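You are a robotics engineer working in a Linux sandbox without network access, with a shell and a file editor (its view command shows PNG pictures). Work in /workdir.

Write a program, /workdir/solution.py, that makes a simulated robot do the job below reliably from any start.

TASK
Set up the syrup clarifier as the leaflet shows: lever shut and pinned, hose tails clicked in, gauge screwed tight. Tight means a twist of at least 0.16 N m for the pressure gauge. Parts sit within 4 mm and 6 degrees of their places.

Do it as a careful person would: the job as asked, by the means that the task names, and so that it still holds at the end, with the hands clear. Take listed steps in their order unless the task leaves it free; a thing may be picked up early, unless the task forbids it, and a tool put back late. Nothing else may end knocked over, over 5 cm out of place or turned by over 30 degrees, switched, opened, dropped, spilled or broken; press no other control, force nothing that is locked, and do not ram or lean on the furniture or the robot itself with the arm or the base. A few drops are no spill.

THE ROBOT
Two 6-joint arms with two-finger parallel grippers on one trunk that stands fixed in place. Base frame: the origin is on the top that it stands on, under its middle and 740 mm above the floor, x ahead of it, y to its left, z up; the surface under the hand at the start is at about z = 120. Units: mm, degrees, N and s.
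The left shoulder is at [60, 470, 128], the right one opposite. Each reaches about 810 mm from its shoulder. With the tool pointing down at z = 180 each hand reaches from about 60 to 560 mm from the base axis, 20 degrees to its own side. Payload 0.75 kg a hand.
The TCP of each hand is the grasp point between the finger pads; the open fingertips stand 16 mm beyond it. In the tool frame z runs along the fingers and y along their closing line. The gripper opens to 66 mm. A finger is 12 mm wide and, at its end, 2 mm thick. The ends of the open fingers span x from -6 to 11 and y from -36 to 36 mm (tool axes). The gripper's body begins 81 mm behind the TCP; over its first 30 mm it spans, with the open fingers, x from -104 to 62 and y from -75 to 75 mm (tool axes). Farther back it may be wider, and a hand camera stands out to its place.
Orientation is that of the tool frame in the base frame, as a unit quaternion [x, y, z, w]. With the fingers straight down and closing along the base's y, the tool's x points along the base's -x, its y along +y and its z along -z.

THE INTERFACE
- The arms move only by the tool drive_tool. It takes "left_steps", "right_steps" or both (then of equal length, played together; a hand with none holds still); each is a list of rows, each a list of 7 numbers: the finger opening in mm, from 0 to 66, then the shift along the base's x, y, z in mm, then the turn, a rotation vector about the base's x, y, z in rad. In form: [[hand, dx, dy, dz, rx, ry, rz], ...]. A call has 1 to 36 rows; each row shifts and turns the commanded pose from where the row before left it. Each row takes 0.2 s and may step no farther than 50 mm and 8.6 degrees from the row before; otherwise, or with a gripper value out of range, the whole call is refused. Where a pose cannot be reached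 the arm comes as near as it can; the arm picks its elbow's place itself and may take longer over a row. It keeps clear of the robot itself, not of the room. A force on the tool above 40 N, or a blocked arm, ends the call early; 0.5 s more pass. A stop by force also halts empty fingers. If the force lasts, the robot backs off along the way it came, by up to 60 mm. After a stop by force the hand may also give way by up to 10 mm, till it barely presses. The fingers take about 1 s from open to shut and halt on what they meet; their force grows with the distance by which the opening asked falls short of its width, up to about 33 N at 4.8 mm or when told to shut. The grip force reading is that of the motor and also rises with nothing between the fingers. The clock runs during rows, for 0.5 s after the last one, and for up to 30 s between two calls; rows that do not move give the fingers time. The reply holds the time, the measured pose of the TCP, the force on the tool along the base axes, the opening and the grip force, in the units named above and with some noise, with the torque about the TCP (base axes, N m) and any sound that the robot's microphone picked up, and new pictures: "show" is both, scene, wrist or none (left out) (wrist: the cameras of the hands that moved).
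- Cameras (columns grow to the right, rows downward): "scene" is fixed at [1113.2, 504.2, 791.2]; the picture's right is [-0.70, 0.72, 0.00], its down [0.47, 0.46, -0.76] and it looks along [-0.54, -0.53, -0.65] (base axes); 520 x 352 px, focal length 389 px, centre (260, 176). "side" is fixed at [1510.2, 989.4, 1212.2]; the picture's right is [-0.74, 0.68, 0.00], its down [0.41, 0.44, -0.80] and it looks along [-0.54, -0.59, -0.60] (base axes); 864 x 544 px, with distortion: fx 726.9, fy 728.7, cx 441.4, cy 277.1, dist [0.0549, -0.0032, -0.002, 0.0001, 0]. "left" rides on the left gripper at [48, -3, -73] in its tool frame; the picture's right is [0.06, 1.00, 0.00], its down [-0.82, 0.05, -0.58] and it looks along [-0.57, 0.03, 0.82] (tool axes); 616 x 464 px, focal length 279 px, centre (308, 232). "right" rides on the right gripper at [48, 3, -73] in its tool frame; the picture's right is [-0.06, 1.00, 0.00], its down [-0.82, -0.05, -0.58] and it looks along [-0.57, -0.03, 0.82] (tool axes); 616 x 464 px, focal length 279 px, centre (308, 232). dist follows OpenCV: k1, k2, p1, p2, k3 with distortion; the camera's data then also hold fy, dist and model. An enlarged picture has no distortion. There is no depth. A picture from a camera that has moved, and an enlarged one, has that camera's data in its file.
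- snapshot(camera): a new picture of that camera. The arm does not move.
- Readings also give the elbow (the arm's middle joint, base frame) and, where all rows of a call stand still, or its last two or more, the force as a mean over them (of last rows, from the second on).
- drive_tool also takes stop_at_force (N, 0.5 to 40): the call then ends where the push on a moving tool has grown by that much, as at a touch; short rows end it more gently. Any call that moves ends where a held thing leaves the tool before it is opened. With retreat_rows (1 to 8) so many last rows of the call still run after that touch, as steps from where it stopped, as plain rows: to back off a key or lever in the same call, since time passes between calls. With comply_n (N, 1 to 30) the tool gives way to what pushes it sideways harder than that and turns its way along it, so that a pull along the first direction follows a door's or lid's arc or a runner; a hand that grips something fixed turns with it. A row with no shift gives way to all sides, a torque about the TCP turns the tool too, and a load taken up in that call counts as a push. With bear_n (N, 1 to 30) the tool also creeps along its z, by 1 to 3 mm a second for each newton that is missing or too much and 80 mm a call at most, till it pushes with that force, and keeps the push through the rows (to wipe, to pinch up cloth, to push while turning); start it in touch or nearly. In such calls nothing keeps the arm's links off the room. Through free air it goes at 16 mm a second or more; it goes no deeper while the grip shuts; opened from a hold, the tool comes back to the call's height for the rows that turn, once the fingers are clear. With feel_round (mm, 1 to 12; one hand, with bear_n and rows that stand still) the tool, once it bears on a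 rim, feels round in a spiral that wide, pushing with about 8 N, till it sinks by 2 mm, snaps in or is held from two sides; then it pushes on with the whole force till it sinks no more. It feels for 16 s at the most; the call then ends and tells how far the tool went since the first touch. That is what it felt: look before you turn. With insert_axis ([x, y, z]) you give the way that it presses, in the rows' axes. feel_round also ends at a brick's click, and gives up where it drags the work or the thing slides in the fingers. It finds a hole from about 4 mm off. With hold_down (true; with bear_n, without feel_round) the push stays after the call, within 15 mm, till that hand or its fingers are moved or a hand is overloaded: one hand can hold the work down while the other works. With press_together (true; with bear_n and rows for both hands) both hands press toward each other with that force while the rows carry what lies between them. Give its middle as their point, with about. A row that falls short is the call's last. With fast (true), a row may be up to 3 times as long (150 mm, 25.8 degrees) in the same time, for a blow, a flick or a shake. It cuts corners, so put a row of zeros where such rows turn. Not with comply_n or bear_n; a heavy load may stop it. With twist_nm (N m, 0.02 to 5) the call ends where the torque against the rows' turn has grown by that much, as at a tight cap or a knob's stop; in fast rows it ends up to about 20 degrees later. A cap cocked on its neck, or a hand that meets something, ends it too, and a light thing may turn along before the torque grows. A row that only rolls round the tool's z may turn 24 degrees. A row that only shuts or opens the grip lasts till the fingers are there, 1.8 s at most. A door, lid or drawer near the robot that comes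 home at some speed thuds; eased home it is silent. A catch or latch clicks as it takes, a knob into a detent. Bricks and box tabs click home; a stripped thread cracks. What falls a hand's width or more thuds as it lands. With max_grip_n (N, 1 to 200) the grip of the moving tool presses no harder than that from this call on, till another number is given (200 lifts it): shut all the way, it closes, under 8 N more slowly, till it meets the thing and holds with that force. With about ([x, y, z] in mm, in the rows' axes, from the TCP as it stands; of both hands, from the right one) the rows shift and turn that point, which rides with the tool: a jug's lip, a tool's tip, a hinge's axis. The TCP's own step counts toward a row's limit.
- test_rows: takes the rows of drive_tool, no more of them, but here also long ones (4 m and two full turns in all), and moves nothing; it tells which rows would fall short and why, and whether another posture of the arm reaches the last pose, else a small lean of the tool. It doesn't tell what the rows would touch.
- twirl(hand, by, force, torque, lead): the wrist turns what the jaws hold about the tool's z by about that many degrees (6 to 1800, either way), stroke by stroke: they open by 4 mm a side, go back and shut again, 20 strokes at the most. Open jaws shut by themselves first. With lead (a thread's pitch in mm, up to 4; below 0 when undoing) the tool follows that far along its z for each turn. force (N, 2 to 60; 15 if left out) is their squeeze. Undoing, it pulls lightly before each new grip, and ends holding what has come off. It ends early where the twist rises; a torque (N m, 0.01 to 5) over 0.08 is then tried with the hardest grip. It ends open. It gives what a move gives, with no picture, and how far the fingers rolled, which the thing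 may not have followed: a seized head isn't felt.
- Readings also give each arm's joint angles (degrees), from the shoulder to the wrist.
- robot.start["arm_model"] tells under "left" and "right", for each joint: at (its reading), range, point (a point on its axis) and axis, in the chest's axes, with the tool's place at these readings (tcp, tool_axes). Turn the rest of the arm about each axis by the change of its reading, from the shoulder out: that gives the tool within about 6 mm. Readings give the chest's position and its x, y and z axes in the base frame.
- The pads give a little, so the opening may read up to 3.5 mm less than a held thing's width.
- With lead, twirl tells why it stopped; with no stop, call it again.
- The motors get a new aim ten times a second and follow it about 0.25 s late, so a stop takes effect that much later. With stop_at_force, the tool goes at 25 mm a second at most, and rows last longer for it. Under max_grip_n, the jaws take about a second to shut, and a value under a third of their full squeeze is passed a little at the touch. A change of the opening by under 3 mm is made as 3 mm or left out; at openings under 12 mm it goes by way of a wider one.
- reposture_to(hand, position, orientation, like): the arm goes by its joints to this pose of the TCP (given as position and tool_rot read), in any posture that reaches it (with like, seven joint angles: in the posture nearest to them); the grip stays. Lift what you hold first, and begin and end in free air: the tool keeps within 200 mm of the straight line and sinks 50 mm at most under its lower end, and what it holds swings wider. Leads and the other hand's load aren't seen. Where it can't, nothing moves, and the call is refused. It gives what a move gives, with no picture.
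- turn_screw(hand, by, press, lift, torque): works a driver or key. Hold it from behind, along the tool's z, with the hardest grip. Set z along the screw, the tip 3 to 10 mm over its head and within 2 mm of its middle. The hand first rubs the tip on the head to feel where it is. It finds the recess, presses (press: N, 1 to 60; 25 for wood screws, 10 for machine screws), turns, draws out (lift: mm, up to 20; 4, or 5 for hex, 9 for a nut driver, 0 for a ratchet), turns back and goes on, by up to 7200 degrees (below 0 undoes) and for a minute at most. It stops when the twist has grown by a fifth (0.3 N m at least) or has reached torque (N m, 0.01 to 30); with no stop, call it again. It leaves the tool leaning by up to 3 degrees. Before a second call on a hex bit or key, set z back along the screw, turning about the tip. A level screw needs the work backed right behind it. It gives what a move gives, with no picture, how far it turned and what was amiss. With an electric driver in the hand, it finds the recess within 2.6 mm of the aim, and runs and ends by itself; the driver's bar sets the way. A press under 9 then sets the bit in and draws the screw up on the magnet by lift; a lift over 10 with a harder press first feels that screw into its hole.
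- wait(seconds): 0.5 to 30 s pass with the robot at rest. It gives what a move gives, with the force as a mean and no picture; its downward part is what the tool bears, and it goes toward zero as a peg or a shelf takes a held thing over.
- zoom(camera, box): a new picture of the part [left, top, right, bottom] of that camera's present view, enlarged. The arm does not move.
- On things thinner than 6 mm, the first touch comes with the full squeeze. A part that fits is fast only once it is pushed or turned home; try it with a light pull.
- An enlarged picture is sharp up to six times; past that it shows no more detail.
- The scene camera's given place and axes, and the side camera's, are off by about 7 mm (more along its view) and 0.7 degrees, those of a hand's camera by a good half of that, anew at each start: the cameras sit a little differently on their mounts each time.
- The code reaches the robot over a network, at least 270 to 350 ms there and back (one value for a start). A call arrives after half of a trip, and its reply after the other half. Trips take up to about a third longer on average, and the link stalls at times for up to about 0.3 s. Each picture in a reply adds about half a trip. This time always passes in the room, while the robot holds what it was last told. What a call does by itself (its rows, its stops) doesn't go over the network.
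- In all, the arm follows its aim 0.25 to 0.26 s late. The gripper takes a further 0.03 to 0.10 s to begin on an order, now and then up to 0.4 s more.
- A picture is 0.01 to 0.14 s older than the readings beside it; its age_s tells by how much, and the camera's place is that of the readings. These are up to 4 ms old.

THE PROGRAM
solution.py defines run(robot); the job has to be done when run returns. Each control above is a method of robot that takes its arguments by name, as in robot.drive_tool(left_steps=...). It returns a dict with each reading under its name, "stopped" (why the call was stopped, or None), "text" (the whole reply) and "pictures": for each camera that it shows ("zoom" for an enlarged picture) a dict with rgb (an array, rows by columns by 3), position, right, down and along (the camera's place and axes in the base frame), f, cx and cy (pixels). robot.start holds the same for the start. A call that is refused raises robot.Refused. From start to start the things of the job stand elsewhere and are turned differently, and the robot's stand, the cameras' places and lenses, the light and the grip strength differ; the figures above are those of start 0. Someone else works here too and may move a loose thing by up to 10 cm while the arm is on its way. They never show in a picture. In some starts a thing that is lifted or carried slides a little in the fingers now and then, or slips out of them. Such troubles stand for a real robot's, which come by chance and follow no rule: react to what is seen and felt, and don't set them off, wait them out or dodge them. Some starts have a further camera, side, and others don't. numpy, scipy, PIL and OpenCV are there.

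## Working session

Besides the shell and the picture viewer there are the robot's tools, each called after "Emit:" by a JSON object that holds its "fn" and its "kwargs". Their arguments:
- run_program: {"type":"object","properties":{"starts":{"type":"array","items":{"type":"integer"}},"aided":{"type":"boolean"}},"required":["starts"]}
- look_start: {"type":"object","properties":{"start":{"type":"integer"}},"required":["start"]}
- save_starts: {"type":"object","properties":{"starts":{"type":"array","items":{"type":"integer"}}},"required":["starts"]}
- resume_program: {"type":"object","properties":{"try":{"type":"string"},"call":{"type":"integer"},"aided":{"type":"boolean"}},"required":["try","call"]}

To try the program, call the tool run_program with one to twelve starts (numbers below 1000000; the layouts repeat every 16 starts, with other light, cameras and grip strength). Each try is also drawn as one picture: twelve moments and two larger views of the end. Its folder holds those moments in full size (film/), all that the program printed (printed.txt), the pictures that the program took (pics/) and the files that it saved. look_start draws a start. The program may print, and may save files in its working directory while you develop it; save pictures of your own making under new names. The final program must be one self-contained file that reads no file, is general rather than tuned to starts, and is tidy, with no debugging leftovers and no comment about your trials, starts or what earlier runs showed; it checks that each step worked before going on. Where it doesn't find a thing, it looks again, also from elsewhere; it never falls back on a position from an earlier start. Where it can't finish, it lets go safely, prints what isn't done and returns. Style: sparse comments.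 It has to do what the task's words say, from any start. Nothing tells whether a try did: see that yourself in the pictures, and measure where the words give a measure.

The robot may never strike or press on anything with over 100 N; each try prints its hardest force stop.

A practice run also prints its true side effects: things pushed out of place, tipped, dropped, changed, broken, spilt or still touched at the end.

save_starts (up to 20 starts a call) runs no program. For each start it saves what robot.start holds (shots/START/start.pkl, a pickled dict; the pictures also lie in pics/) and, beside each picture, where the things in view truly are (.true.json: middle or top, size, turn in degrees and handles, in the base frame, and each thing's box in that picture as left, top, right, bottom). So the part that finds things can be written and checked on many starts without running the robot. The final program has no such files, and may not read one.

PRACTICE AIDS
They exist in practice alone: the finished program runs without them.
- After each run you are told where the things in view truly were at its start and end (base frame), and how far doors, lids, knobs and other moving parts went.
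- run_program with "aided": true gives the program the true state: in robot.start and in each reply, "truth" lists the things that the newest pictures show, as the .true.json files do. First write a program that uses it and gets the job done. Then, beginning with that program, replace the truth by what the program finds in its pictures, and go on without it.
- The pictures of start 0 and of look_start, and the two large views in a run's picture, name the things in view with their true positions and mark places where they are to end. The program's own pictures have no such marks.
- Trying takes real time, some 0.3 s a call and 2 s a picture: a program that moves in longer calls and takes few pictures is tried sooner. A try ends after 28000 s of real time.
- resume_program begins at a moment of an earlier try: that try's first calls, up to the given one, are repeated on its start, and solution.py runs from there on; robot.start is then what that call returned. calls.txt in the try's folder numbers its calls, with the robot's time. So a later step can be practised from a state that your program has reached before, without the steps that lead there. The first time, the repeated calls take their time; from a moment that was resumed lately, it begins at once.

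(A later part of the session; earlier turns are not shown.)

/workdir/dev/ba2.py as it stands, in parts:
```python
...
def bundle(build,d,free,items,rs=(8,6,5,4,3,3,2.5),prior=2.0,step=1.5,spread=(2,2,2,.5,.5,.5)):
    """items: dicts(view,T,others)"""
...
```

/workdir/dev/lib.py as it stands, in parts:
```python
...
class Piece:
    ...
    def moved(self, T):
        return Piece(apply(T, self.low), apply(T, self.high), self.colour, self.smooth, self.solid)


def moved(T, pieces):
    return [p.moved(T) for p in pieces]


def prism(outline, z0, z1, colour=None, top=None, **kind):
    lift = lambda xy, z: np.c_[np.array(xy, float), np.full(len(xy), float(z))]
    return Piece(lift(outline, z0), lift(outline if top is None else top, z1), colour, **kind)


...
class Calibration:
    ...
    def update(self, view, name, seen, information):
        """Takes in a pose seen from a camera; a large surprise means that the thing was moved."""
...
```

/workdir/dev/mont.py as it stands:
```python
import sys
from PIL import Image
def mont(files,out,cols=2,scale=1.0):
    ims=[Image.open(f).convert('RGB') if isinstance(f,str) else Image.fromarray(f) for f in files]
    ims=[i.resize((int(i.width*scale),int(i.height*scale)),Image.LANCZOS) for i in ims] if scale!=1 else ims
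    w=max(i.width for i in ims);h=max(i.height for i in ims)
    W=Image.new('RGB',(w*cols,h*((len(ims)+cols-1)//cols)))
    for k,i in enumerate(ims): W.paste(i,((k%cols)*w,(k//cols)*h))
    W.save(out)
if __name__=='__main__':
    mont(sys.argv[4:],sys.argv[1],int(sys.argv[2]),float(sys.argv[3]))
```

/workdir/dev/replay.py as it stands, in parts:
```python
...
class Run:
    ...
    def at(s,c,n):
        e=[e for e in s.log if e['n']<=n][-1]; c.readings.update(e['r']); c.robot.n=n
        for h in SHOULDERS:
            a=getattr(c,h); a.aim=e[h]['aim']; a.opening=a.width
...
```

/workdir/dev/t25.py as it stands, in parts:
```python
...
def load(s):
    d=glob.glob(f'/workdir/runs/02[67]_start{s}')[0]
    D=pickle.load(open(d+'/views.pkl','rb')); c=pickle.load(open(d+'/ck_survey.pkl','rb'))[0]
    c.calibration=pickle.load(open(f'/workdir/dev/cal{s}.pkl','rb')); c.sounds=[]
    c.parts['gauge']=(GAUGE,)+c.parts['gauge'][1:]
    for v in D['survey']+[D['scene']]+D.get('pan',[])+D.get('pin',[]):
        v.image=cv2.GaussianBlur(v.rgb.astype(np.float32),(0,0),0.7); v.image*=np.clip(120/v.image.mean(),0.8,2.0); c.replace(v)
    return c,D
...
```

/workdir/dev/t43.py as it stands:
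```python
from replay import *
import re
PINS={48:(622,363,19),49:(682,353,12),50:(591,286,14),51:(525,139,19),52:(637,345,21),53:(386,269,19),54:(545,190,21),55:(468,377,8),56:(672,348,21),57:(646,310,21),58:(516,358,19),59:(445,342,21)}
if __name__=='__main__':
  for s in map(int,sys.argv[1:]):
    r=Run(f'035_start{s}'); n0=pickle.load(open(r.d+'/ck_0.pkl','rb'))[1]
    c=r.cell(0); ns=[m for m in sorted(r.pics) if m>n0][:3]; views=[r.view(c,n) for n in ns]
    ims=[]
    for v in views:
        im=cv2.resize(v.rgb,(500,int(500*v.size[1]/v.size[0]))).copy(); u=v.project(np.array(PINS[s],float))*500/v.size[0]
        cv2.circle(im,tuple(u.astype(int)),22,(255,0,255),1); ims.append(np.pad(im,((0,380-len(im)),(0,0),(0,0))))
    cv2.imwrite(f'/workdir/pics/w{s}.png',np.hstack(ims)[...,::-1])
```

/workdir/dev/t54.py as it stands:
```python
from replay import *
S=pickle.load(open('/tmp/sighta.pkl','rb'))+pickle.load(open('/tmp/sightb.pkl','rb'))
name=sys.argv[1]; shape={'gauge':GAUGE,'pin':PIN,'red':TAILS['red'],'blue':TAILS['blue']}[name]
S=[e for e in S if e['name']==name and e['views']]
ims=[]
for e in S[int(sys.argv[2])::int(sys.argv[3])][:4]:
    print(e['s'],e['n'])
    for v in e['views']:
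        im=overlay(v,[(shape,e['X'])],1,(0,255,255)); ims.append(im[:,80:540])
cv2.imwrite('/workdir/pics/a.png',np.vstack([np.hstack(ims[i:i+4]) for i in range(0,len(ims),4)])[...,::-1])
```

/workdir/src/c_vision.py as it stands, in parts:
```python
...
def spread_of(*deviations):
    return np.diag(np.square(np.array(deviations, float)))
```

View /workdir/pics/a.png

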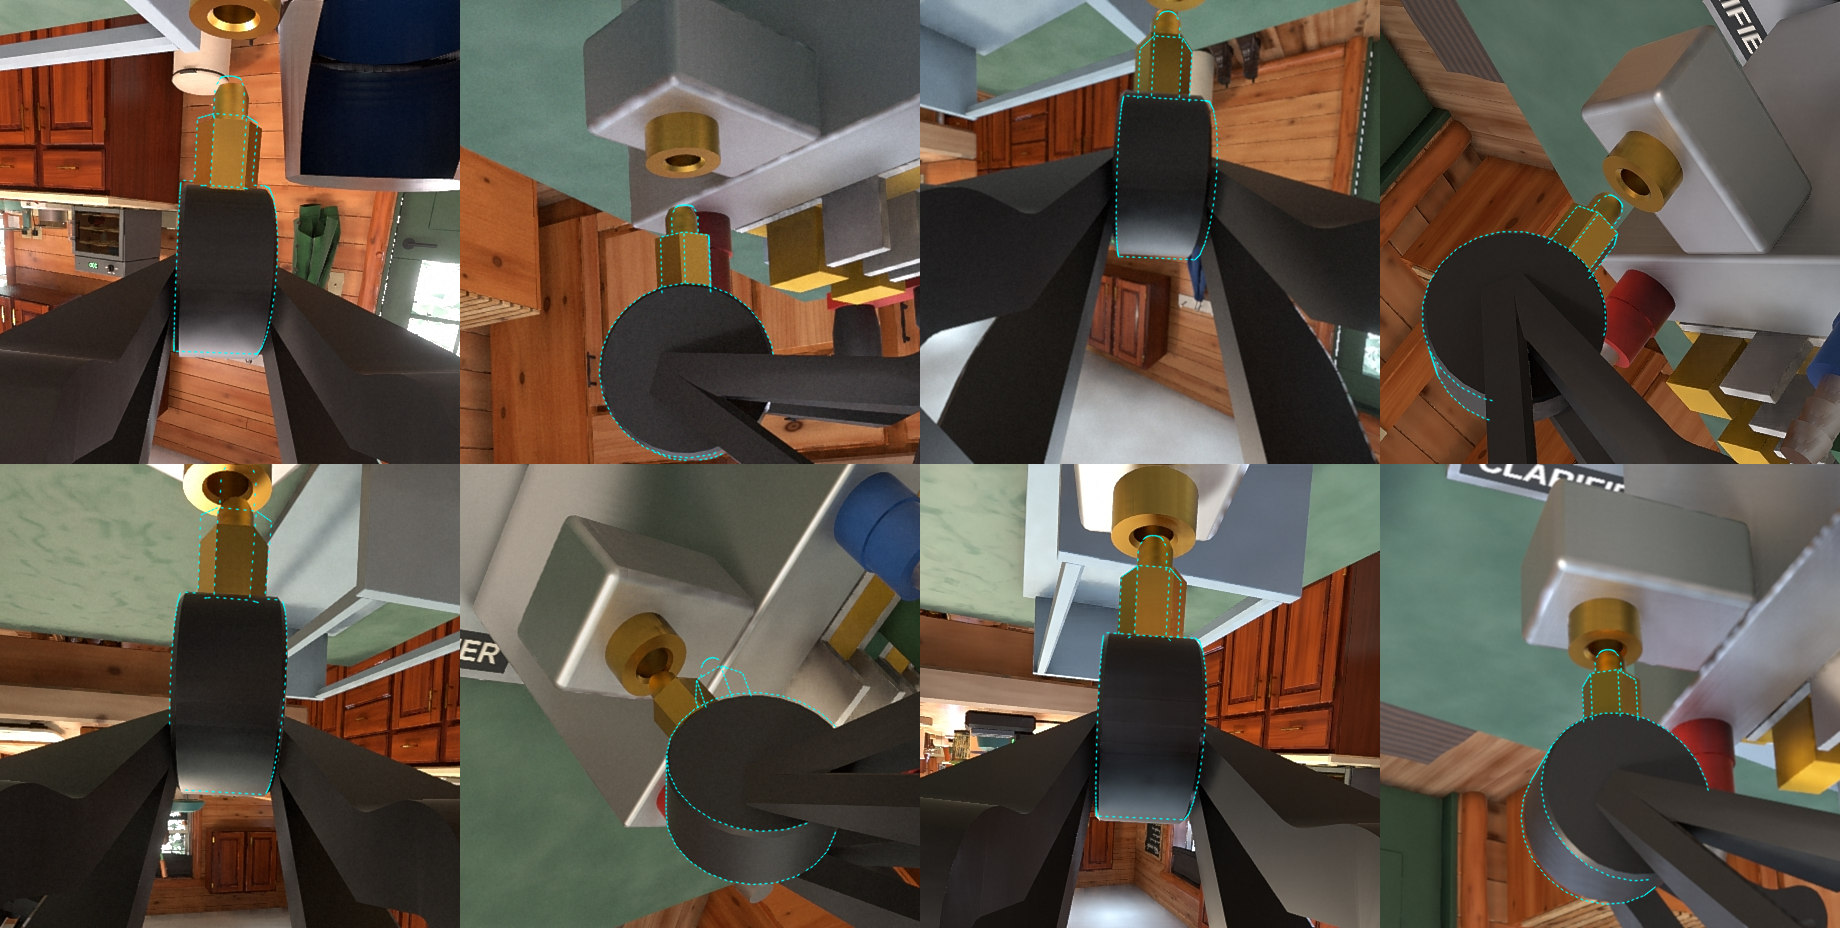

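```bash
cd /workdir/dev; cat > t55.py <<'E'
from ba2 import *
S=pickle.load(open('/tmp/sighta.pkl','rb'))+pickle.load(open('/tmp/sightb.pkl','rb'))
def items(names,shape):
    out=[]
    for e in S:
        if e['name'] in names and e['views'] and e['s']!=51:
            for v in e['views']:
                v.image=v.image.astype(np.float32)
                T,_,sh=fit(shape,e['X'],[v],spread_of(1,1,1,1,1,3),e['others'])
                if sh>0.55: out.append(dict(view=v,T=T,others=e['others']))
    print(names,len(out)); return out
def tail(d):
    globals().update(d)
    return [rod(0,0,tr,-L,-L+tc,top=r),rod(0,0,r,-L+tc,0),rod(0,0,R,0,H),rod(0,0,r1,H,h1),rod(0,0,r2,h1,h2,top=r3),rod(0,0,r4,h2,h3,top=r5)]
d=dict(tr=3.2,L=11.3,tc=1.5,r=4.5,R=9.5,H=14.2,r1=5.6,h1=21.7,r2=5.6,h2=28.3,r3=4.5,r4=5.6,h3=35.5,r5=4.5)
bundle(tail,d,[k for k in d if k!='R'],items(('red','blue'),TAILS['red']),step=0.8,spread=(1,1,1,.5,.5,.5))
def gauge(d):
    globals().update(d)
    return [rod(0,0,tr,-L,-L+tc,top=r),rod(0,0,r,-L+tc,0),prism([rz(a)[:2,0]*hx for a in range(30,390,60)],0,14.5),rod(0,0,R,-t,t).moved(at(z=D)@rx(90))]
d=dict(tr=2.3,L=8.3,tc=1.8,r=3.3,hx=6.9,R=20.9,t=10,D=34.4)
bundle(gauge,d,[k for k in d if k!='R'],items(('gauge',),GAUGE),step=0.8,spread=(1,1,1,1,1,2))
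def pin(d):
    globals().update(d)
    return [rod(0,0,tr,-L,-L+tc,top=r),rod(0,0,r,-L+tc,0),rod(0,0,R,0,H),rod(0,0,R,H,H2,top=r2)]
d=dict(tr=1.6,L=24.3,tc=3.1,r=2.8,R=8.1,H=15.2,H2=18.3,r2=6)
bundle(pin,d,[k for k in d if k!='R'],items(('pin',),PIN),step=0.8,spread=(1,1,1,.5,.5,.5))
E
python3 t55.py; python3 t54.py red 0 9
```

```text
('red', 'blue') 130
r 8 inl 0.798; r 6 inl 0.799; r 5 inl 0.803; r 4 inl 0.844; r 3 inl 0.816; r 3 inl 0.818; r 2.5 inl 0.816; 
tr=3.5?, L=11.3, tc=0.8, r=4.8, H=14.1, r1=5.4, h1=21.7?, r2=5.5, h2=28.1, r3=4.6, r4=5.6, h3=35.3, r5=4.4
('gauge',) 35
r 8 inl 0.767; r 6 inl 0.818; r 5 inl 0.829; r 4 inl 0.834; r 3 inl 0.837; r 3 inl 0.837; r 2.5 inl 0.839; 
tr=2.9, L=8.0, tc=2.0, r=3.9, hx=7.5, t=9.8, D=34.2
('pin',) 52
r 8 inl 0.783; r 6 inl 0.802; r 5 inl 0.81; r 4 inl 0.812; r 3 inl 0.814; r 3 inl 0.856; r 2.5 inl 0.856; 
tr=1.6, L=24.4, tc=3.1, r=2.8, H=15.1, H2=18.2, r2=6.1
50 669
53 669
54 702
56 679
```

View /workdir/pics/a.png

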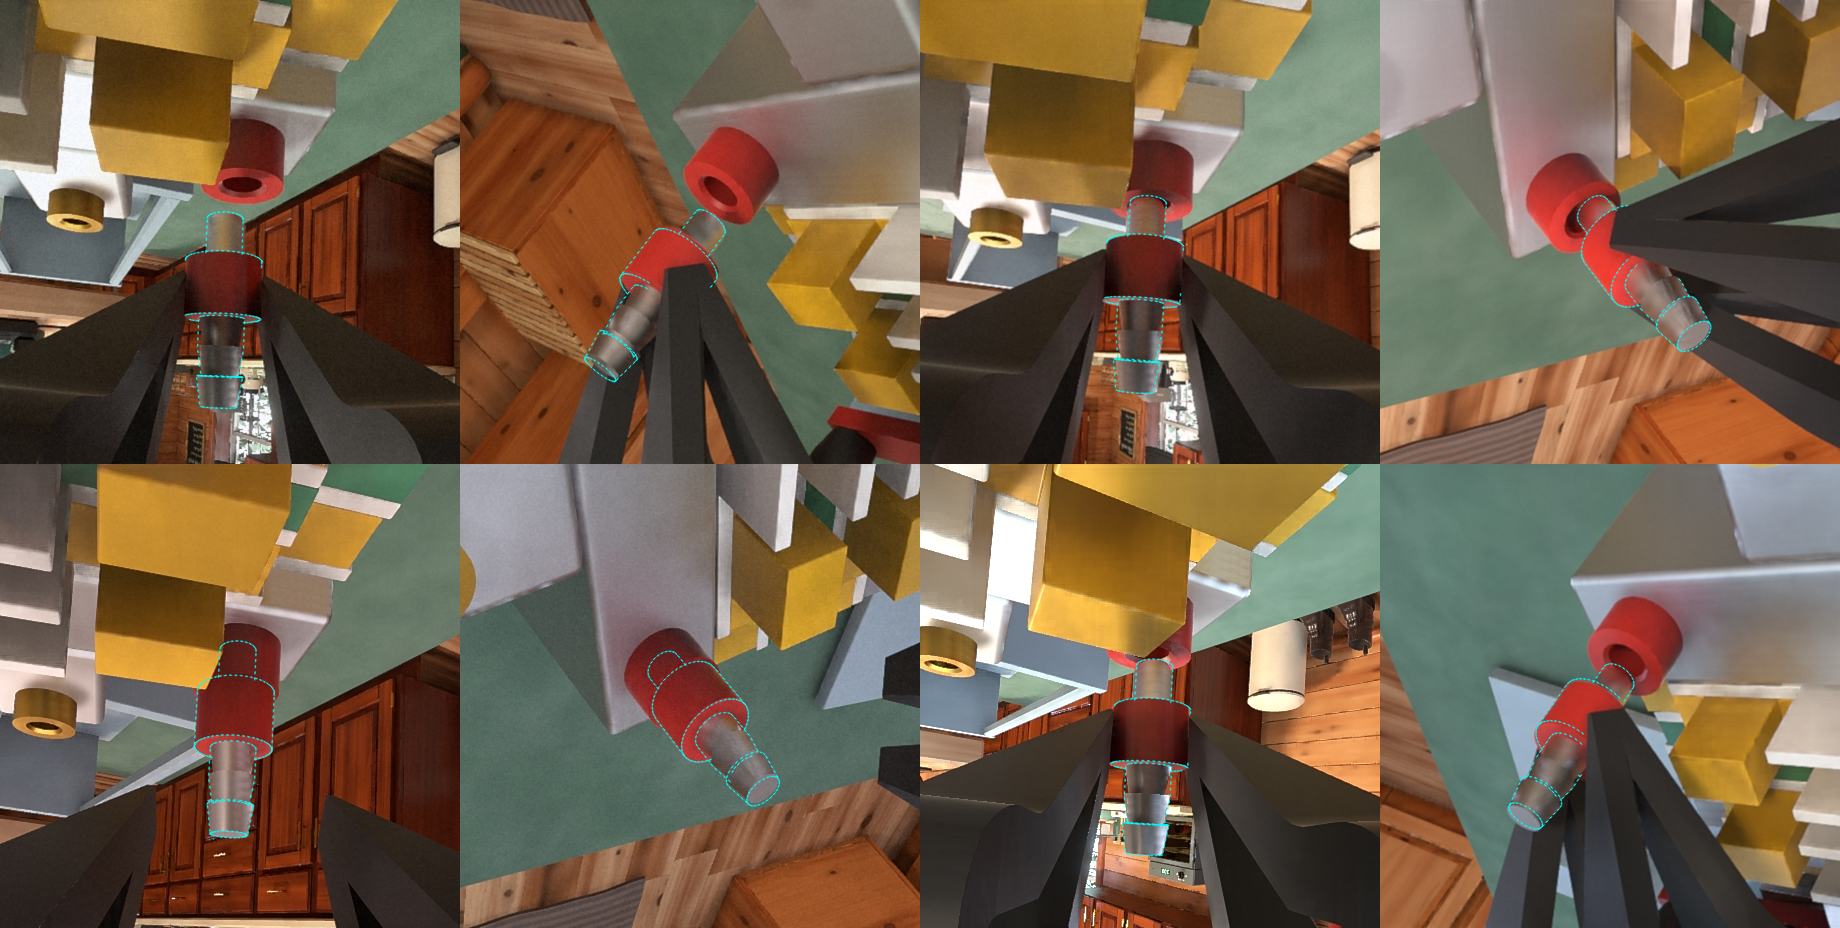

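```bash
cd /workdir; for s in 51 53 54 55 56 57 58 59; do echo "== $s"; grep -E "^  push|clicked|seated|SAYS|^plan (red|blue)|call .*stopp" runs/035_start$s/trace.txt | awk '/plan red/{p=1} p' | cut -c1-150 | sed 's/  */ /g'; done | head -170
```

```text
== 51
plan red 0.74 tilts 50.0 50.0 grip [ 6.84 1.21 18.89] [-0.75 -0.13 -0.64] to [454.05 -95.86 142. ]
 push 6 [ 0.48 0.27 0.95 0.08 0.26 -0.09] [ 5.9 -8.5 3.8] []
 push 11 [ 0.52 0.28 0.73 0.11 0.14 -0.21] [ 8.3 -12.7 11.4] []
 call 722 SAYS heard: snap
 push 16 [ 0.71 0.14 -0.78 -0.16 -0.19 -0.28] [ 10.7 -15.3 14.9] ['snap']
clicked True
seated red [-0.11 -0.03 -0.01 -0.04 -0.09 0.45]
plan blue 0.15 tilts 40.0 40.0 grip [ 4.96 -0.87 19.94] [-0.63 0.11 -0.77] to [359.58 -62.52 142. ]
plan blue 0.15 tilts 40.0 40.0 grip [ 4.96 -0.87 19.94] [-0.63 0.11 -0.77] to [359.58 -62.52 142. ]
 push 6 [-0.91 0.58 1.28 0.04 -0.01 0.25] [-0.6 -1.2 5.4] []
 push 11 [-0.81 0.56 1.36 0.18 -0.08 0.2 ] [ 2.4 -4.5 10.3] []
 push 16 [-0.35 0.47 1.13 0.08 -0.35 0.01] [ 2.1 -5.8 16.6] []
 call 772 SAYS heard: snap
 push 21 [-0.17 0.6 -0.38 0.02 -0.52 0.08] [ 7.2 -14.1 22.7] ['snap']
clicked True
seated blue [-1.57 0.44 -0.28 -0.24 0.14 0.08]
 push 3 [ 0.09 0.08 3.07 0.29 -0.09 0.14] [-7. 11.7 5. ] []
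 push 6 [ 0.03 0.1 3.06 0.3 -0.02 -0.05] [-2.1 5.6 12.8] []
seated gauge [-1.48 0.41 2.42 0.84 0.94 -2.37]
== 53
plan red 0.38 tilts 50.0 50.0 grip [-6.94 0. 18.89] [ 0.77 0. -0.64] to [471.76 -22.78 142. ]
plan red 0.38 tilts 50.0 50.0 grip [-6.94 0. 18.89] [ 0.77 0. -0.64] to [471.76 -22.78 142. ]
 push 6 [ 1.59 1.11 -1.03 0.16 -0.2 0.19] [ 8.1 -8.6 4.6] []
 push 11 [ 1.45 1.08 -1.25 0.2 -0.17 0.1 ] [ 9.9 -11. 11. ] []
 push 16 [ 0.48 1.19 -2.55 0.22 0.11 -0.2 ] [ 9.8 -9.7 14.6] []
 push 21 [ 0.21 1.32 -2.96 0.22 0.11 -0.21] [ 13.3 -15. 21. ] []
 push 26 [ 0.18 1.31 -3.09 0.19 0.16 -0.28] [ 18.5 -18.5 28.8] []
 call 681 drive_tool {} stopped in row 2 (left hand): the force on the tool passed its limit at 44 N (the readings are from after the stop); the com
 push 31 [ 0.5 1.1 -2.16 0.04 -0.08 -0.51] [-2.7 1. 1.4] []
clicked False
seated red [ 2.22 0.83 0.84 0.14 -0.86 -0.69]
plan red 0.38 tilts 50.86 50.0 grip [-6.94 0. 18.89] [ 0.77 0. -0.64] to [470.84 -22.18 142. ]
 push 6 [ 0.37 1.04 0.46 0.38 0.06 -0.04] [ 4. -5.4 2. ] []
 push 11 [ 0.2 1.26 0.17 0.42 0.2 -0.02] [ 5.6 -7.8 9.1] []
 push 16 [-0.19 1.13 -0.92 0.19 0.19 -0.13] [ 4. -6.1 14.7] []
 call 789 SAYS heard: snap
 push 21 [-0.57 1.44 -2.05 0.3 0.39 -0.29] [ 12.1 -12.3 23.4] ['snap']
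clicked True
 call 791 SAYS heard: pop
seated red [ 0.04 0.8 -0.27 0.43 -0.23 -0.24]
plan blue 0.15 tilts 40.0 40.0 grip [-5.03 0. 19.94] [ 0.64 0. -0.77] to [374.92 -52.03 142. ]
plan blue 0.15 tilts 40.0 40.0 grip [-5.03 0. 19.94] [ 0.64 0. -0.77] to [374.92 -52.03 142. ]
 push 6 [ 1. 0.36 0.81 -0.02 -0.12 0.22] [ 2.8 -3.5 3.3] []
 push 11 [ 0.77 0.45 0.64 0.17 -0.03 0.28] [ 5.5 -8.7 11. ] []
 call 848 SAYS heard: snap
 push 16 [-0.38 0.2 -1.4 0.23 0.41 0.25] [ 7.9 -11.9 15.5] ['snap']
clicked True
seated blue [ 0.51 0.1 -0.16 0.06 -0.22 -0.13]
 call 875 drive_tool {} stopped in row 17 (left hand): the force on the tool passed its limit at 48 N (the readings are from after the stop); the co
 call 904 drive_tool {} stopped in row 2 (left hand): the arm was blocked; the commanded pose is now the measured one
 call 932 drive_tool {} stopped in row 2 (left hand): the arm was blocked; the commanded pose is now the measured one
== 54
plan red 0.38 tilts 50.0 50.0 grip [ 6.84 -1.21 18.89] [-0.75 0.13 -0.64] to [470.39 -26.23 142. ]
plan red 0.38 tilts 50.0 50.0 grip [ 6.84 -1.21 18.89] [-0.75 0.13 -0.64] to [470.39 -26.23 142. ]
 push 6 [-0.14 -0.77 0.93 0.04 -0.09 -0.1 ] [ 1.5 -3. 6.7] []
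 push 11 [-0.06 -0.87 0.83 -0.12 -0.11 -0.21] [ 6.9 -7.6 11.7] []
 push 16 [ 0.23 -1.18 0.61 -0.08 -0.2 -0.23] [ 7.8 -8.1 16. ] []
 call 697 SAYS heard: snap
 push 21 [ 0.16 -1.35 -0.62 -0.08 -0.32 -0.34] [ 9.8 -10.8 18.5] ['snap']
clicked True
seated red [-0.36 0.08 -0.04 -0.11 0.5 -3.51]
plan blue 0.15 tilts 40.0 40.0 grip [-5.03 0. 19.94] [ 0.64 0. -0.77] to [372.71 -51.84 142. ]
plan blue 0.15 tilts 40.0 40.0 grip [-5.03 0. 19.94] [ 0.64 0. -0.77] to [372.71 -51.84 142. ]
plan blue 0.49 tilts 40.03 50.0 grip [-6.94 0. 18.89] [ 0.77 0. -0.64] to [373.91 -51.73 142. ]
 push 6 [-1.55 -0.2 2.09 0.39 -0.05 -0.48] [ 1.2 -1. 8.9] []
 push 11 [-2.23 -0.15 1.8 0.18 0.22 -0.15] [ 0.4 -1.9 13.7] []
 push 16 [-2.85 -0.44 1.42 0.06 0.22 -0.48] [ 2.8 -3.9 19.6] []
 call 903 SAYS heard: snap
 push 21 [-4.12 -0.09 -1.86 0.11 0.83 -0.59] [ 4.6 -7. 21. ] ['snap']
clicked True
seated blue [ 0.24 -0.03 0.05 0.23 -0.53 4.28]
 push 3 [ 1.29 0.01 2.68 -0.76 0.18 -0.6 ] [ 2.2 -5.3 0.3] []
 push 6 [ 1.34 -0.04 2.66 -0.74 0.19 -0.75] [ 5.1 -7.2 3.7] []
seated gauge [ 0.18 0.44 2.64 0.34 0.3 -3.38]
== 55
plan red 0.59 tilts 50.0 50.0 grip [ 6.84 -1.21 18.89] [-0.75 0.13 -0.64] to [545.91 -8.3 142. ]
plan red 0.59 tilts 50.0 50.0 grip [ 6.84 -1.21 18.89] [-0.75 0.13 -0.64] to [545.91 -8.3 142. ]
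 push 6 [ 0.35 -0.07 0.81 -0.17 -0. -0.3 ] [ 2.4 -2. 7. ] []
 push 11 [ 0.25 0.31 0.5 -0.15 -0.1 -0.31] [ 7.9 -7.6 12.2] []
 call 1233 SAYS heard: snap
 push 16 [ 0.94 -0.03 -1.12 -0.05 -0.39 -0.16] [ 7.8 -8.4 15.2] ['snap']
clicked True
seated red [-0.73 0.04 -0.28 0.4 -0.31 0.27]
plan blue 0.38 tilts 50.0 50.0 grip [ 6.01 -3.47 18.89] [-0.66 0.38 -0.64] to [453.11 -48.14 142. ]
plan blue 0.38 tilts 50.0 50.0 grip [ 6.01 -3.47 18.89] [-0.66 0.38 -0.64] to [453.11 -48.14 142. ]
 push 6 [ 0.51 -0.32 1.01 0.09 0.15 0.1 ] [ 3.8 -5.6 2.3] []
 push 11 [ 0.53 -0.24 0.6 -0.12 0.19 -0.09] [ 5.9 -7.3 11.1] []
 push 16 [ 1.43 -0.51 -0.12 -0.21 0.07 -0.29] [ 6.3 -8.6 13.9] []
 call 1286 SAYS heard: snap
 push 21 [ 1.94 -1.08 -2.08 -0.67 -0.26 -0.48] [ 5. -7. 19.3] ['snap']
clicked True
seated blue [-0.19 0.03 -0.1 0. -0.21 -0.34]
 push 3 [-0.18 0.76 2.29 -0.47 0.19 -0.47] [ 2.4 -3.5 2.8] []
 push 6 [-0.08 0.78 2.37 -0.43 0.29 -0.07] [ 6.9 -8.1 7.8] []
seated gauge [ 0.81 0.18 2.77 0.51 -0.98 0.29]
== 56
plan red 0.33 tilts 50.0 50.0 grip [ 5.32 4.46 18.89] [-0.59 -0.49 -0.64] to [494.79 -36.17 142. ]
plan red 0.33 tilts 50.0 50.0 grip [ 5.32 4.46 18.89] [-0.59 -0.49 -0.64] to [494.79 -36.17 142. ]
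 push 6 [ 0.02 -0. 0.77 -0.06 0.07 0.14] [-0.4 0.8 7.1] []
 push 11 [0.05 0.36 0.57 0.07 0. 0.16] [ 6. -5.9 14. ] []
 push 16 [-0.19 0.8 0.58 -0.03 -0.1 -0.19] [ 7.5 -7.9 18.1] []
 call 701 SAYS heard: snap
 push 21 [-0.21 0.82 -0.92 0. -0.29 -0.25] [ 12.9 -14.9 22.4] ['snap']
clicked True
seated red [-0.26 0.09 -0.06 0.19 0.07 -0.55]
plan blue 0.36 tilts 40.0 40.0 grip [ 4.73 -1.72 19.94] [-0.6 0.22 -0.77] to [399.67 -69.47 142. ]
plan blue 0.36 tilts 40.0 40.0 grip [ 4.73 -1.72 19.94] [-0.6 0.22 -0.77] to [399.67 -69.47 142. ]
 push 6 [-0.92 -0.26 0.31 0.5 -0.01 0.05] [ 0.8 -1.9 5.1] []
 push 11 [-0.51 -0.12 0.09 0.3 0.07 -0.07] [ 2.3 -2.6 11.6] []
 call 763 SAYS heard: snap
 push 16 [-0.1 -0.1 -2.47 0.21 -0.49 -0.34] [ 3.4 -6.2 15.4] ['snap']
clicked True
seated blue [-0.29 0.12 -0.06 0.05 0.07 -0.29]
 push 3 [-0.66 0.63 2.42 -0.43 0.27 -0.2 ] [-0.1 -0.1 -0.9] []
 push 6 [-0.62 0.73 2.25 -0.55 0.35 -0.63] [ 0.5 -2.8 1.7] []
 push 3 [-1.19 0.73 3.75 -0.31 0.4 -0.19] [ 9.3 -12.1 2.6] []
 push 6 [-0.52 0.73 3.93 -0.63 0.23 -0.41] [ 5.5 -7.3 1.1] []
seated gauge [ 1.24 -0.82 1.37 0.58 -1.66 2.38]
== 57
plan red 0.36 tilts 50.0 50.0 grip [ 6.94 -0. 18.89] [-0.77 0. -0.64] to [519.89 -17.16 142. ]
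plan red 0.36 tilts 50.0 50.0 grip [ 6.94 -0. 18.89] [-0.77 0. -0.64] to [519.89 -17.16 142. ]
 push 6 [ 0.07 -0.41 1.38 -0.2 -0.11 -0.04] [ 2. -1.8 6.5] []
 push 11 [ 0.23 -0.42 0.95 -0.19 -0.39 -0.01] [ 1.1 -0.6 12.3] []
 call 660 SAYS heard: snap
 push 16 [ 0.13 -0.37 0.03 -0.04 -0.5 0.2 ] [ 7.8 -7.7 20.6] ['snap']
clicked True
seated red [-0.17 -0.08 -0.08 -0.15 0.04 -0.32]
plan blue 0.25 tilts 40.0 40.0 grip [ 4.73 -1.72 19.94] [-0.6 0.22 -0.77] to [423.83 -46.88 142. ]
plan blue 0.25 tilts 40.0 40.0 grip [ 4.73 -1.72 19.94] [-0.6 0.22 -0.77] to [423.83 -46.88 142. ]
 push 6 [-0.78 0.19 1.26 -0.21 0.24 -0.19] [ 3.2 -3.1 8.7] []
 call 721 SAYS heard: snap
 push 11 [-0.92 -0. -0.28 -0.39 -0.04 -0.12] [ 1.7 -0.7 13. ] ['snap']
clicked True
seated blue [-0. 0.42 -0.04 0.29 -0.43 -0.35]
 push 3 [ 0.19 -0.19 2.07 0.46 0.14 0.34] [-0.3 2.4 1.4] []
 push 6 [ 0.17 -0.28 2.15 0.47 0.25 0.46] [0.8 1.4 5. ] []
seated gauge [-0.33 0.13 2.45 0.81 1.59 2.07]
== 58
plan red 0.37 tilts 50.0 50.0 grip [ 6.84 1.21 18.89] [-0.75 -0.13 -0.64] to [499.47 -26.58 142. ]
plan red 0.37 tilts 50.0 50.0 grip [ 6.84 1.21 18.89] [-0.75 -0.13 -0.64] to [499.47 -26.58 142. ]
 push 6 [ 0.26 -0.08 1.27 -0.34 0.17 -0.61] [ 2.3 -3. 1.3] []
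 push 11 [ 0.42 0.41 1.07 -0.41 -0.01 -0.67] [ 8.3 -10.2 9. ] []
 push 16 [ 0.63 0.33 0.77 -0.29 -0.11 -0.55] [ 11.6 -12.2 15.1] []
 call 775 SAYS heard: snap
 push 21 [ 1.34 0.08 -1.33 -0.34 -0.32 -0.33] [ 12.1 -13.5 20.2] ['snap']
clicked True
seated red [-0.2 -0.2 -0.13 -0.69 -0.04 -1.36]
plan blue 0.21 tilts 40.0 40.0 grip [ 4.73 1.72 19.94] [-0.6 -0.22 -0.77] to [403.19 -57.96 142. ]
plan blue 0.21 tilts 40.0 40.0 grip [ 4.73 1.72 19.94] [-0.6 -0.22 -0.77] to [403.19 -57.96 142. ]
 push 6 [-0.46 -0.32 0.7 -0.04 -0.35 -0.24] [ 3.1 -3.9 10.2] []
 push 11 [ 0.1 -0.14 0.4 -0.06 -0.38 -0.34] [ 4.5 -6.5 14.6] []
 push 16 [ 0.39 -0.2 0.21 0.07 -0.34 0.06] [ 4.9 -9.1 20.3] []
 push 21 [ 1.04 0.02 -0.88 0.14 -0.59 -0.04] [ 7.5 -10.9 23.3] []
 push 26 [ 1.26 0.09 -1.09 0.43 -0.64 0.03] [ 6.1 -9.1 24.9] []
 push 31 [ 1.51 0.19 -1.18 0.57 -0.71 0.16] [ 7.2 -9.6 30.2] []
 push 36 [ 2.47 0.47 -1.24 0.64 -1.05 0.63] [ 8.8 -12.7 31.8] []
 call 836 drive_tool {} stopped in row 2 (left hand): the force on the tool passed its limit at 46 N (the readings are from after the stop); the com
 push 41 [ 2.32 1.17 -0.54 0.53 -1.01 0.56] [ 2.2 -2.7 2.2] []
clicked False
seated blue [-0.9 -0.58 1.15 0.6 -0.31 0.78]
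plan blue 0.2 tilts 39.5 40.0 grip [ 4.73 1.72 19.94] [-0.6 -0.22 -0.77] to [402.12 -58.32 142. ]
 push 6 [-0.47 -1.02 1.32 -0.18 0.24 0.25] [ 2.6 -0.8 5.1] []
 push 11 [-0.49 -1.06 1.21 -0.08 0.01 0.25] [ 2.6 -4.2 10. ] []
 push 16 [-0.23 -0.96 1.01 0.01 -0.11 0.18] [ 5. -6. 15.9] []
 call 896 SAYS heard: snap
 push 21 [ 1.03 -0.84 -0.91 0.06 -0.72 -0.09] [ 3.1 -5.1 19. ] ['snap']
clicked True
seated blue [-0.03 0.14 0.16 0.44 0.1 -2.62]
 push 3 [0.18 0.74 3.03 0.45 0.46 0.09] [ 0.3 -0.9 3.1] []
```

```bash
cd /workdir/dev; python3 t45.py | head -70; grep -E "blobs|seek|TROUBLE" ../runs/035_start48/trace.txt | head -12 | cut -c1-250;  grep -E "blobs|seek|TROUBLE" ../runs/035_start49/trace.txt | head -22 | cut -c1-250
```

```text
56 | 55 | 0.90 | [664. 353.  20.] | TRUE |  45  46  48 r 3.0 c0.80 |  59  58  56 r 2.2 c0.87
56 | 557 | 0.89 | [665. 352.  20.] | TRUE |  46  48  49 r 2.9 c0.81 |  55  54  53 r 2.6 c0.88
57 | 58 | 0.82 | [647. 305.  22.] | TRUE |  35  35  35 r 4.1 c0.78 |  49  51  52 r 2.5 c0.94
54 | 87 | 0.80 | [546. 184.  21.] | TRUE |  45  42  44 r 2.5 c0.92 |  41  38  40 r 2.2 c0.91
59 | 56 | 0.79 | [446. 339.  21.] | TRUE |  43  43  42 r 1.6 c0.78 |  69  73  72 r 0.9 c0.84
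59 | 523 | 0.77 | [447. 338.  22.] | TRUE |  40  42  40 r 1.9 c0.78 |  69  75  74 r 1.0 c0.82
53 | 56 | 0.77 | [388. 265.  18.] | TRUE |  77  77  77 r 1.9 c0.74 |  74  73  73 r 2.1 c0.77
54 | 55 | 0.77 | [546. 183.  21.] | TRUE |  40  36  37 r 2.2 c0.98 |  42  38  40 r 2.2 c0.90
53 | 508 | 0.76 | [389. 265.  18.] | TRUE |  71  71  72 r 1.9 c0.80 |  77  77  77 r 1.9 c0.72
51 | 48 | 0.74 | [527. 140.  20.] | TRUE |  75  75  71 r 1.7 c0.79 |  59  58  56 r 2.3 c0.88
55 | 1119 | 0.73 | [466. 381.   8.] | TRUE |  86  87  86 r 1.0 c0.57 |  53  53  50 r 2.0 c0.75
50 | 57 | 0.73 | [601. 286.  14.] | TRUE |  35  36  36 r 2.8 c0.96 |  42  42  41 r 2.9 c0.84
51 | 80 | 0.71 | [527. 140.  19.] | TRUE |  71  71  68 r 1.7 c0.83 |  58  58  55 r 2.4 c0.87
57 | 549 | 0.70 | [648. 304.  22.] | TRUE |  36  39  40 r 3.9 c0.84 |  52  54  55 r 2.3 c0.89
50 | 554 | 0.70 | [602. 285.  14.] | TRUE |  41  41  40 r 3.0 c0.96 |  39  40  38 r 2.9 c0.80
51 | 569 | 0.70 | [617. 431.   7.] |      |  93  93  86 r 1.3 c0.46 |  84  79  74 r 1.4 c0.53
50 | 578 | 0.69 | [564. 474.   8.] |      |  92  93  90 r 1.2 c0.46 | 104 105  99 r 1.1 c0.31
54 | 554 | 0.69 | [529. 525.   9.] |      | 106  98 100 r 1.0 c0.27 | 105  96  96 r 1.1 c0.25
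55 | 59 | 0.68 | [466. 381.   8.] | TRUE |  87  86  85 r 1.0 c0.55 |  57  56  55 r 1.8 c0.69
52 | 95 | 0.68 | [646. 346.  21.] | TRUE |  40  40  38 r 1.4 c0.87 |  64  62  62 r 1.2 c0.93
58 | 525 | 0.67 | [513. 359.  21.] | TRUE |  60  61  61 r 1.2 c0.74 |  30  31  30 r 2.6 c0.90
58 | 550 | 0.66 | [550. 401.   9.] |      |  95  96  96 r 1.2 c0.44 |  93  92  92 r 1.3 c0.49
58 | 53 | 0.61 | [513. 359.  19.] | TRUE |  62  61  62 r 1.2 c0.72 |  67  67  68 r 1.0 c0.81
49 | 718 | 0.60 | [357. 143.  48.] |      | 220 215 212 r 0.6 c0.08 | 218 210 208 r 0.6 c0.08
49 | 718 | 0.54 | [513.  22.  54.] |      | 158 133 117 r 1.0 c0.00 | 157 132 115 r 1.0 c0.00
49 | 106 | 0.54 | [607. 121.  12.] |      | 126 123 122 r 0.5 c0.31 | 120 114 116 r 0.6 c0.30
55 | 59 | 0.54 | [588. 199.  30.] |      | 166 156 151 r 0.7 c0.00 | 185 169 164 r 0.3 c0.00
52 | 54 | 0.51 | [539.  87.   6.] |      |  89  89  93 r 0.6 c0.35 |  85  81  84 r 0.6 c0.46
52 | 54 | 0.50 | [541.  94.  11.] |      |  85  84  90 r 0.7 c0.43 |  82  79  84 r 0.7 c0.50
54 | 554 | 0.48 | [687. 368.  20.] |      | 133 121  90 r 0.6 c0.13 |    hidden          
49 | 106 | 0.47 | [526. -16.   9.] |      | 143 144 152 r 0.6 c0.00 |  76  72  75 r 1.1 c0.74
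49 | 718 | 0.46 | [493.  73.  12.] |      | 128 129 127 r 0.5 c0.12 | 130 132 136 r 0.4 c0.13
50 | 57 | 0.45 | [600. 285.  13.] | TRUE |  34  35  34 r 2.8 c0.95 |  39  40  40 r 3.0 c0.84
52 | 54 | 0.42 | [563.  99.  17.] |      |  94  97 103 r 0.7 c0.30 |  91  94 100 r 0.8 c0.38
52 | 85 | 0.42 | [567.  68.  10.] |      | 198 184 182 r 0.5 c0.00 | 380 381 381 r 0.2 c0.00
55 | 55 | 0.41 | [594. 141.  11.] |      | 168 163 162 r 0.8 c0.05 | 131 130 127 r 1.0 c0.09
58 | 525 | 0.40 | [473. 151.  13.] |      |  76  90  79 r 0.9 c0.54 |  86 105  91 r 1.1 c0.36
49 | 106 | 0.38 | [521. -18.  12.] |      | 155 153 159 r 0.6 c0.00 | 106 104 109 r 0.8 c0.22
49 | 732 | 0.38 | [323.  79.  13.] |      |    hidden           |    hidden          
59 | 56 | 0.37 | [445. 375.  36.] |      |  99 118 121 r 0.7 c0.43 | 140 162 170 r 0.6 c0.18
54 | 554 | 0.36 | [721. 386.  16.] |      |  68  42  33 r 0.9 c0.87 |    hidden          
49 | 56 | 0.36 | [454. 253.  33.] |      |  81  90  95 r 1.0 c0.46 | 208 207 220 r 0.6 c0.02
55 | 1119 | 0.36 | [448. 368.  12.] | TRUE |  69  81  72 r 1.0 c0.58 |  81  99  87 r 1.0 c0.40
51 | 48 | 0.36 | [594. 102.  28.] |      | 137 131 129 r 0.7 c0.03 | 144 134 128 r 0.7 c0.00
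49 | 102 | 0.35 | [473. 362.  56.] |      | 169 182 193 r 0.6 c0.00 | 144 165 180 r 0.5 c0.02
54 | 87 | 0.35 | [530. 109.  11.] |      |    hidden           |    hidden          
59 | 523 | 0.35 | [445. 374.  38.] |      |  99 120 120 r 0.7 c0.42 | 160 191 210 r 0.6 c0.11
53 | 56 | 0.34 | [498. 257.  24.] |      | 118 122 128 r 0.6 c0.00 | 124 133 139 r 0.8 c0.01
53 | 508 | 0.34 | [420. 130.  13.] |      |  73  79  74 r 0.9 c0.45 |    hidden          
49 | 732 | 0.33 | [363.  97.  17.] |      |    hidden           |    hidden          
54 | 55 | 0.33 | [445. 149.  13.] |      |  72  71  64 r 0.6 c0.84 |  81  83  80 r 0.8 c0.63
blobs pin (np.float32(0.8153112), array([516., 130.,   9.])) (np.float32(0.774755), array([610., 356.,  20.])) (np.float32(0.6437355), array([560., 150.,  48.]))
seek pan 0.6 [504.18 214.64  31.37] 43.71 0.67
seek pan 0.61 [469.34 515.46  21.13] 140.88 1.17
blobs pin (np.float32(0.8382426), array([496.,  56.,  33.])) (np.float32(0.80897915), array([502.,   0.,   9.])) (np.float32(0.8037301), array([520.,  22.,  48.]))
TROUBLE pinning the lever Trouble('the left hand finds no place to look from') 507 
blobs pin (np.float32(0.8510163), array([498.,  54.,  33.])) (np.float32(0.8240862), array([514.,  14.,  33.])) (np.float32(0.7891233), array([496.,  84.,  48.]))
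TROUBLE pinning the lever Trouble('the left hand finds no place to look from') 518 
blobs pin (np.float32(0.8257291), array([498.,  54.,  33.])) (np.float32(0.7916052), array([514.,  10.,  33.])) (np.float32(0.7719295), array([498.,  84.,  48.]))
TROUBLE pinning the lever Trouble('the left hand finds no place to look from') 529 
blobs pin (np.float32(0.832293), array([498.,  52.,  33.])) (np.float32(0.8054341), array([514.,   8.,  33.])) (np.float32(0.77537143), array([502.,  78.,  48.]))
TROUBLE pinning the lever Trouble('the left hand finds no place to look from') 540 
blobs pin (np.float32(0.8216215), array([498.,  52.,  33.])) (np.float32(0.8184581), array([522.,  18.,  48.])) (np.float32(0.7921468), array([502.,   0.,   9.]))
blobs pin (np.float32(0.6420057), array([468., 192.,  33.])) (np.float32(0.6267737), array([468., 166.,   9.])) (np.float32(0.5749803), array([486., 366.,  48.]))
seek pin 0.49 [489.86 209.06  15.81] -176.65 72.03
seek pan 0.62 [533.71 245.98  31.48] -78.66 1.2
seek pin 0.18 [449.22 210.42   8.23] -174.98 97.93
blobs pin (np.float32(0.5676785), array([458., 176.,  48.])) (np.float32(0.5104298), array([424., 116.,   9.])) (np.float32(0.49393904), array([444., 234.,  20.]))
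seek pin 0.23 [454.7  155.78  15.09] 168.05 70.55
seek pin 0.29 [452.26 136.05  11.1 ] -17.36 92.54
blobs pin (np.float32(0.5777617), array([486., 366.,  48.])) (np.float32(0.5715196), array([582., 102.,  48.])) (np.float32(0.5548582), array([696., 358.,   9.]))
seek pin 0.43 [473.76 360.11  54.59] 6.96 92.16
blobs pin (np.float32(0.5102933), array([480., 358.,  48.])) (np.float32(0.47567338), array([670., 264.,  48.])) (np.float32(0.43572634), array([456., 400.,   9.]))
seek pin 0.39 [473.07 362.57  56.83] 6.62 91.63
seek pin 0.35 [671.97 282.83  18.74] 125.04 85.89
seek pin 0.46 [595.59 128.06  24.68] -4.94 99.89
blobs pin (np.float32(0.63383377), array([516.,   2.,  20.])) (np.float32(0.58629435), array([516., -24.,   9.])) (np.float32(0.55251706), array([582., 110.,  20.]))
seek pin 0.4 [521.1  -17.66  12.22] 4.04 110.44
seek pin 0.44 [524.44 -25.49   6.52] 10.03 81.82
TROUBLE bringing the press within reach Trouble('the left hand finds no place to look from') 106 
seek pan 0.65 [445.08 490.04  20.16] 137.96 0.94
TROUBLE hanging the plates Trouble('the pad 2 does not go between the rails') 346 
blobs pin (np.float32(0.80830276), array([456.,  18.,  20.])) (np.float32(0.80491436), array([438.,  56.,  20.])) (np.float32(0.79287136), array([448.,  94.,  48.]))
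TROUBLE pinning the lever Trouble('the left hand finds no place to look from') 692 
blobs pin (np.float32(0.8187862), array([450.,  94.,  48.])) (np.float32(0.81236553), array([454.,  16.,  20.])) (np.float32(0.7910344), array([444.,  70.,  33.]))
```

```bash
cd /workdir/dev; python3 t43.py 48 49 52 57; python3 mont.py ../pics/a.png 1 1 ../pics/w48.png ../pics/w49.png ../pics/w52.png ../pics/w57.png
```

```text
(no output)
```

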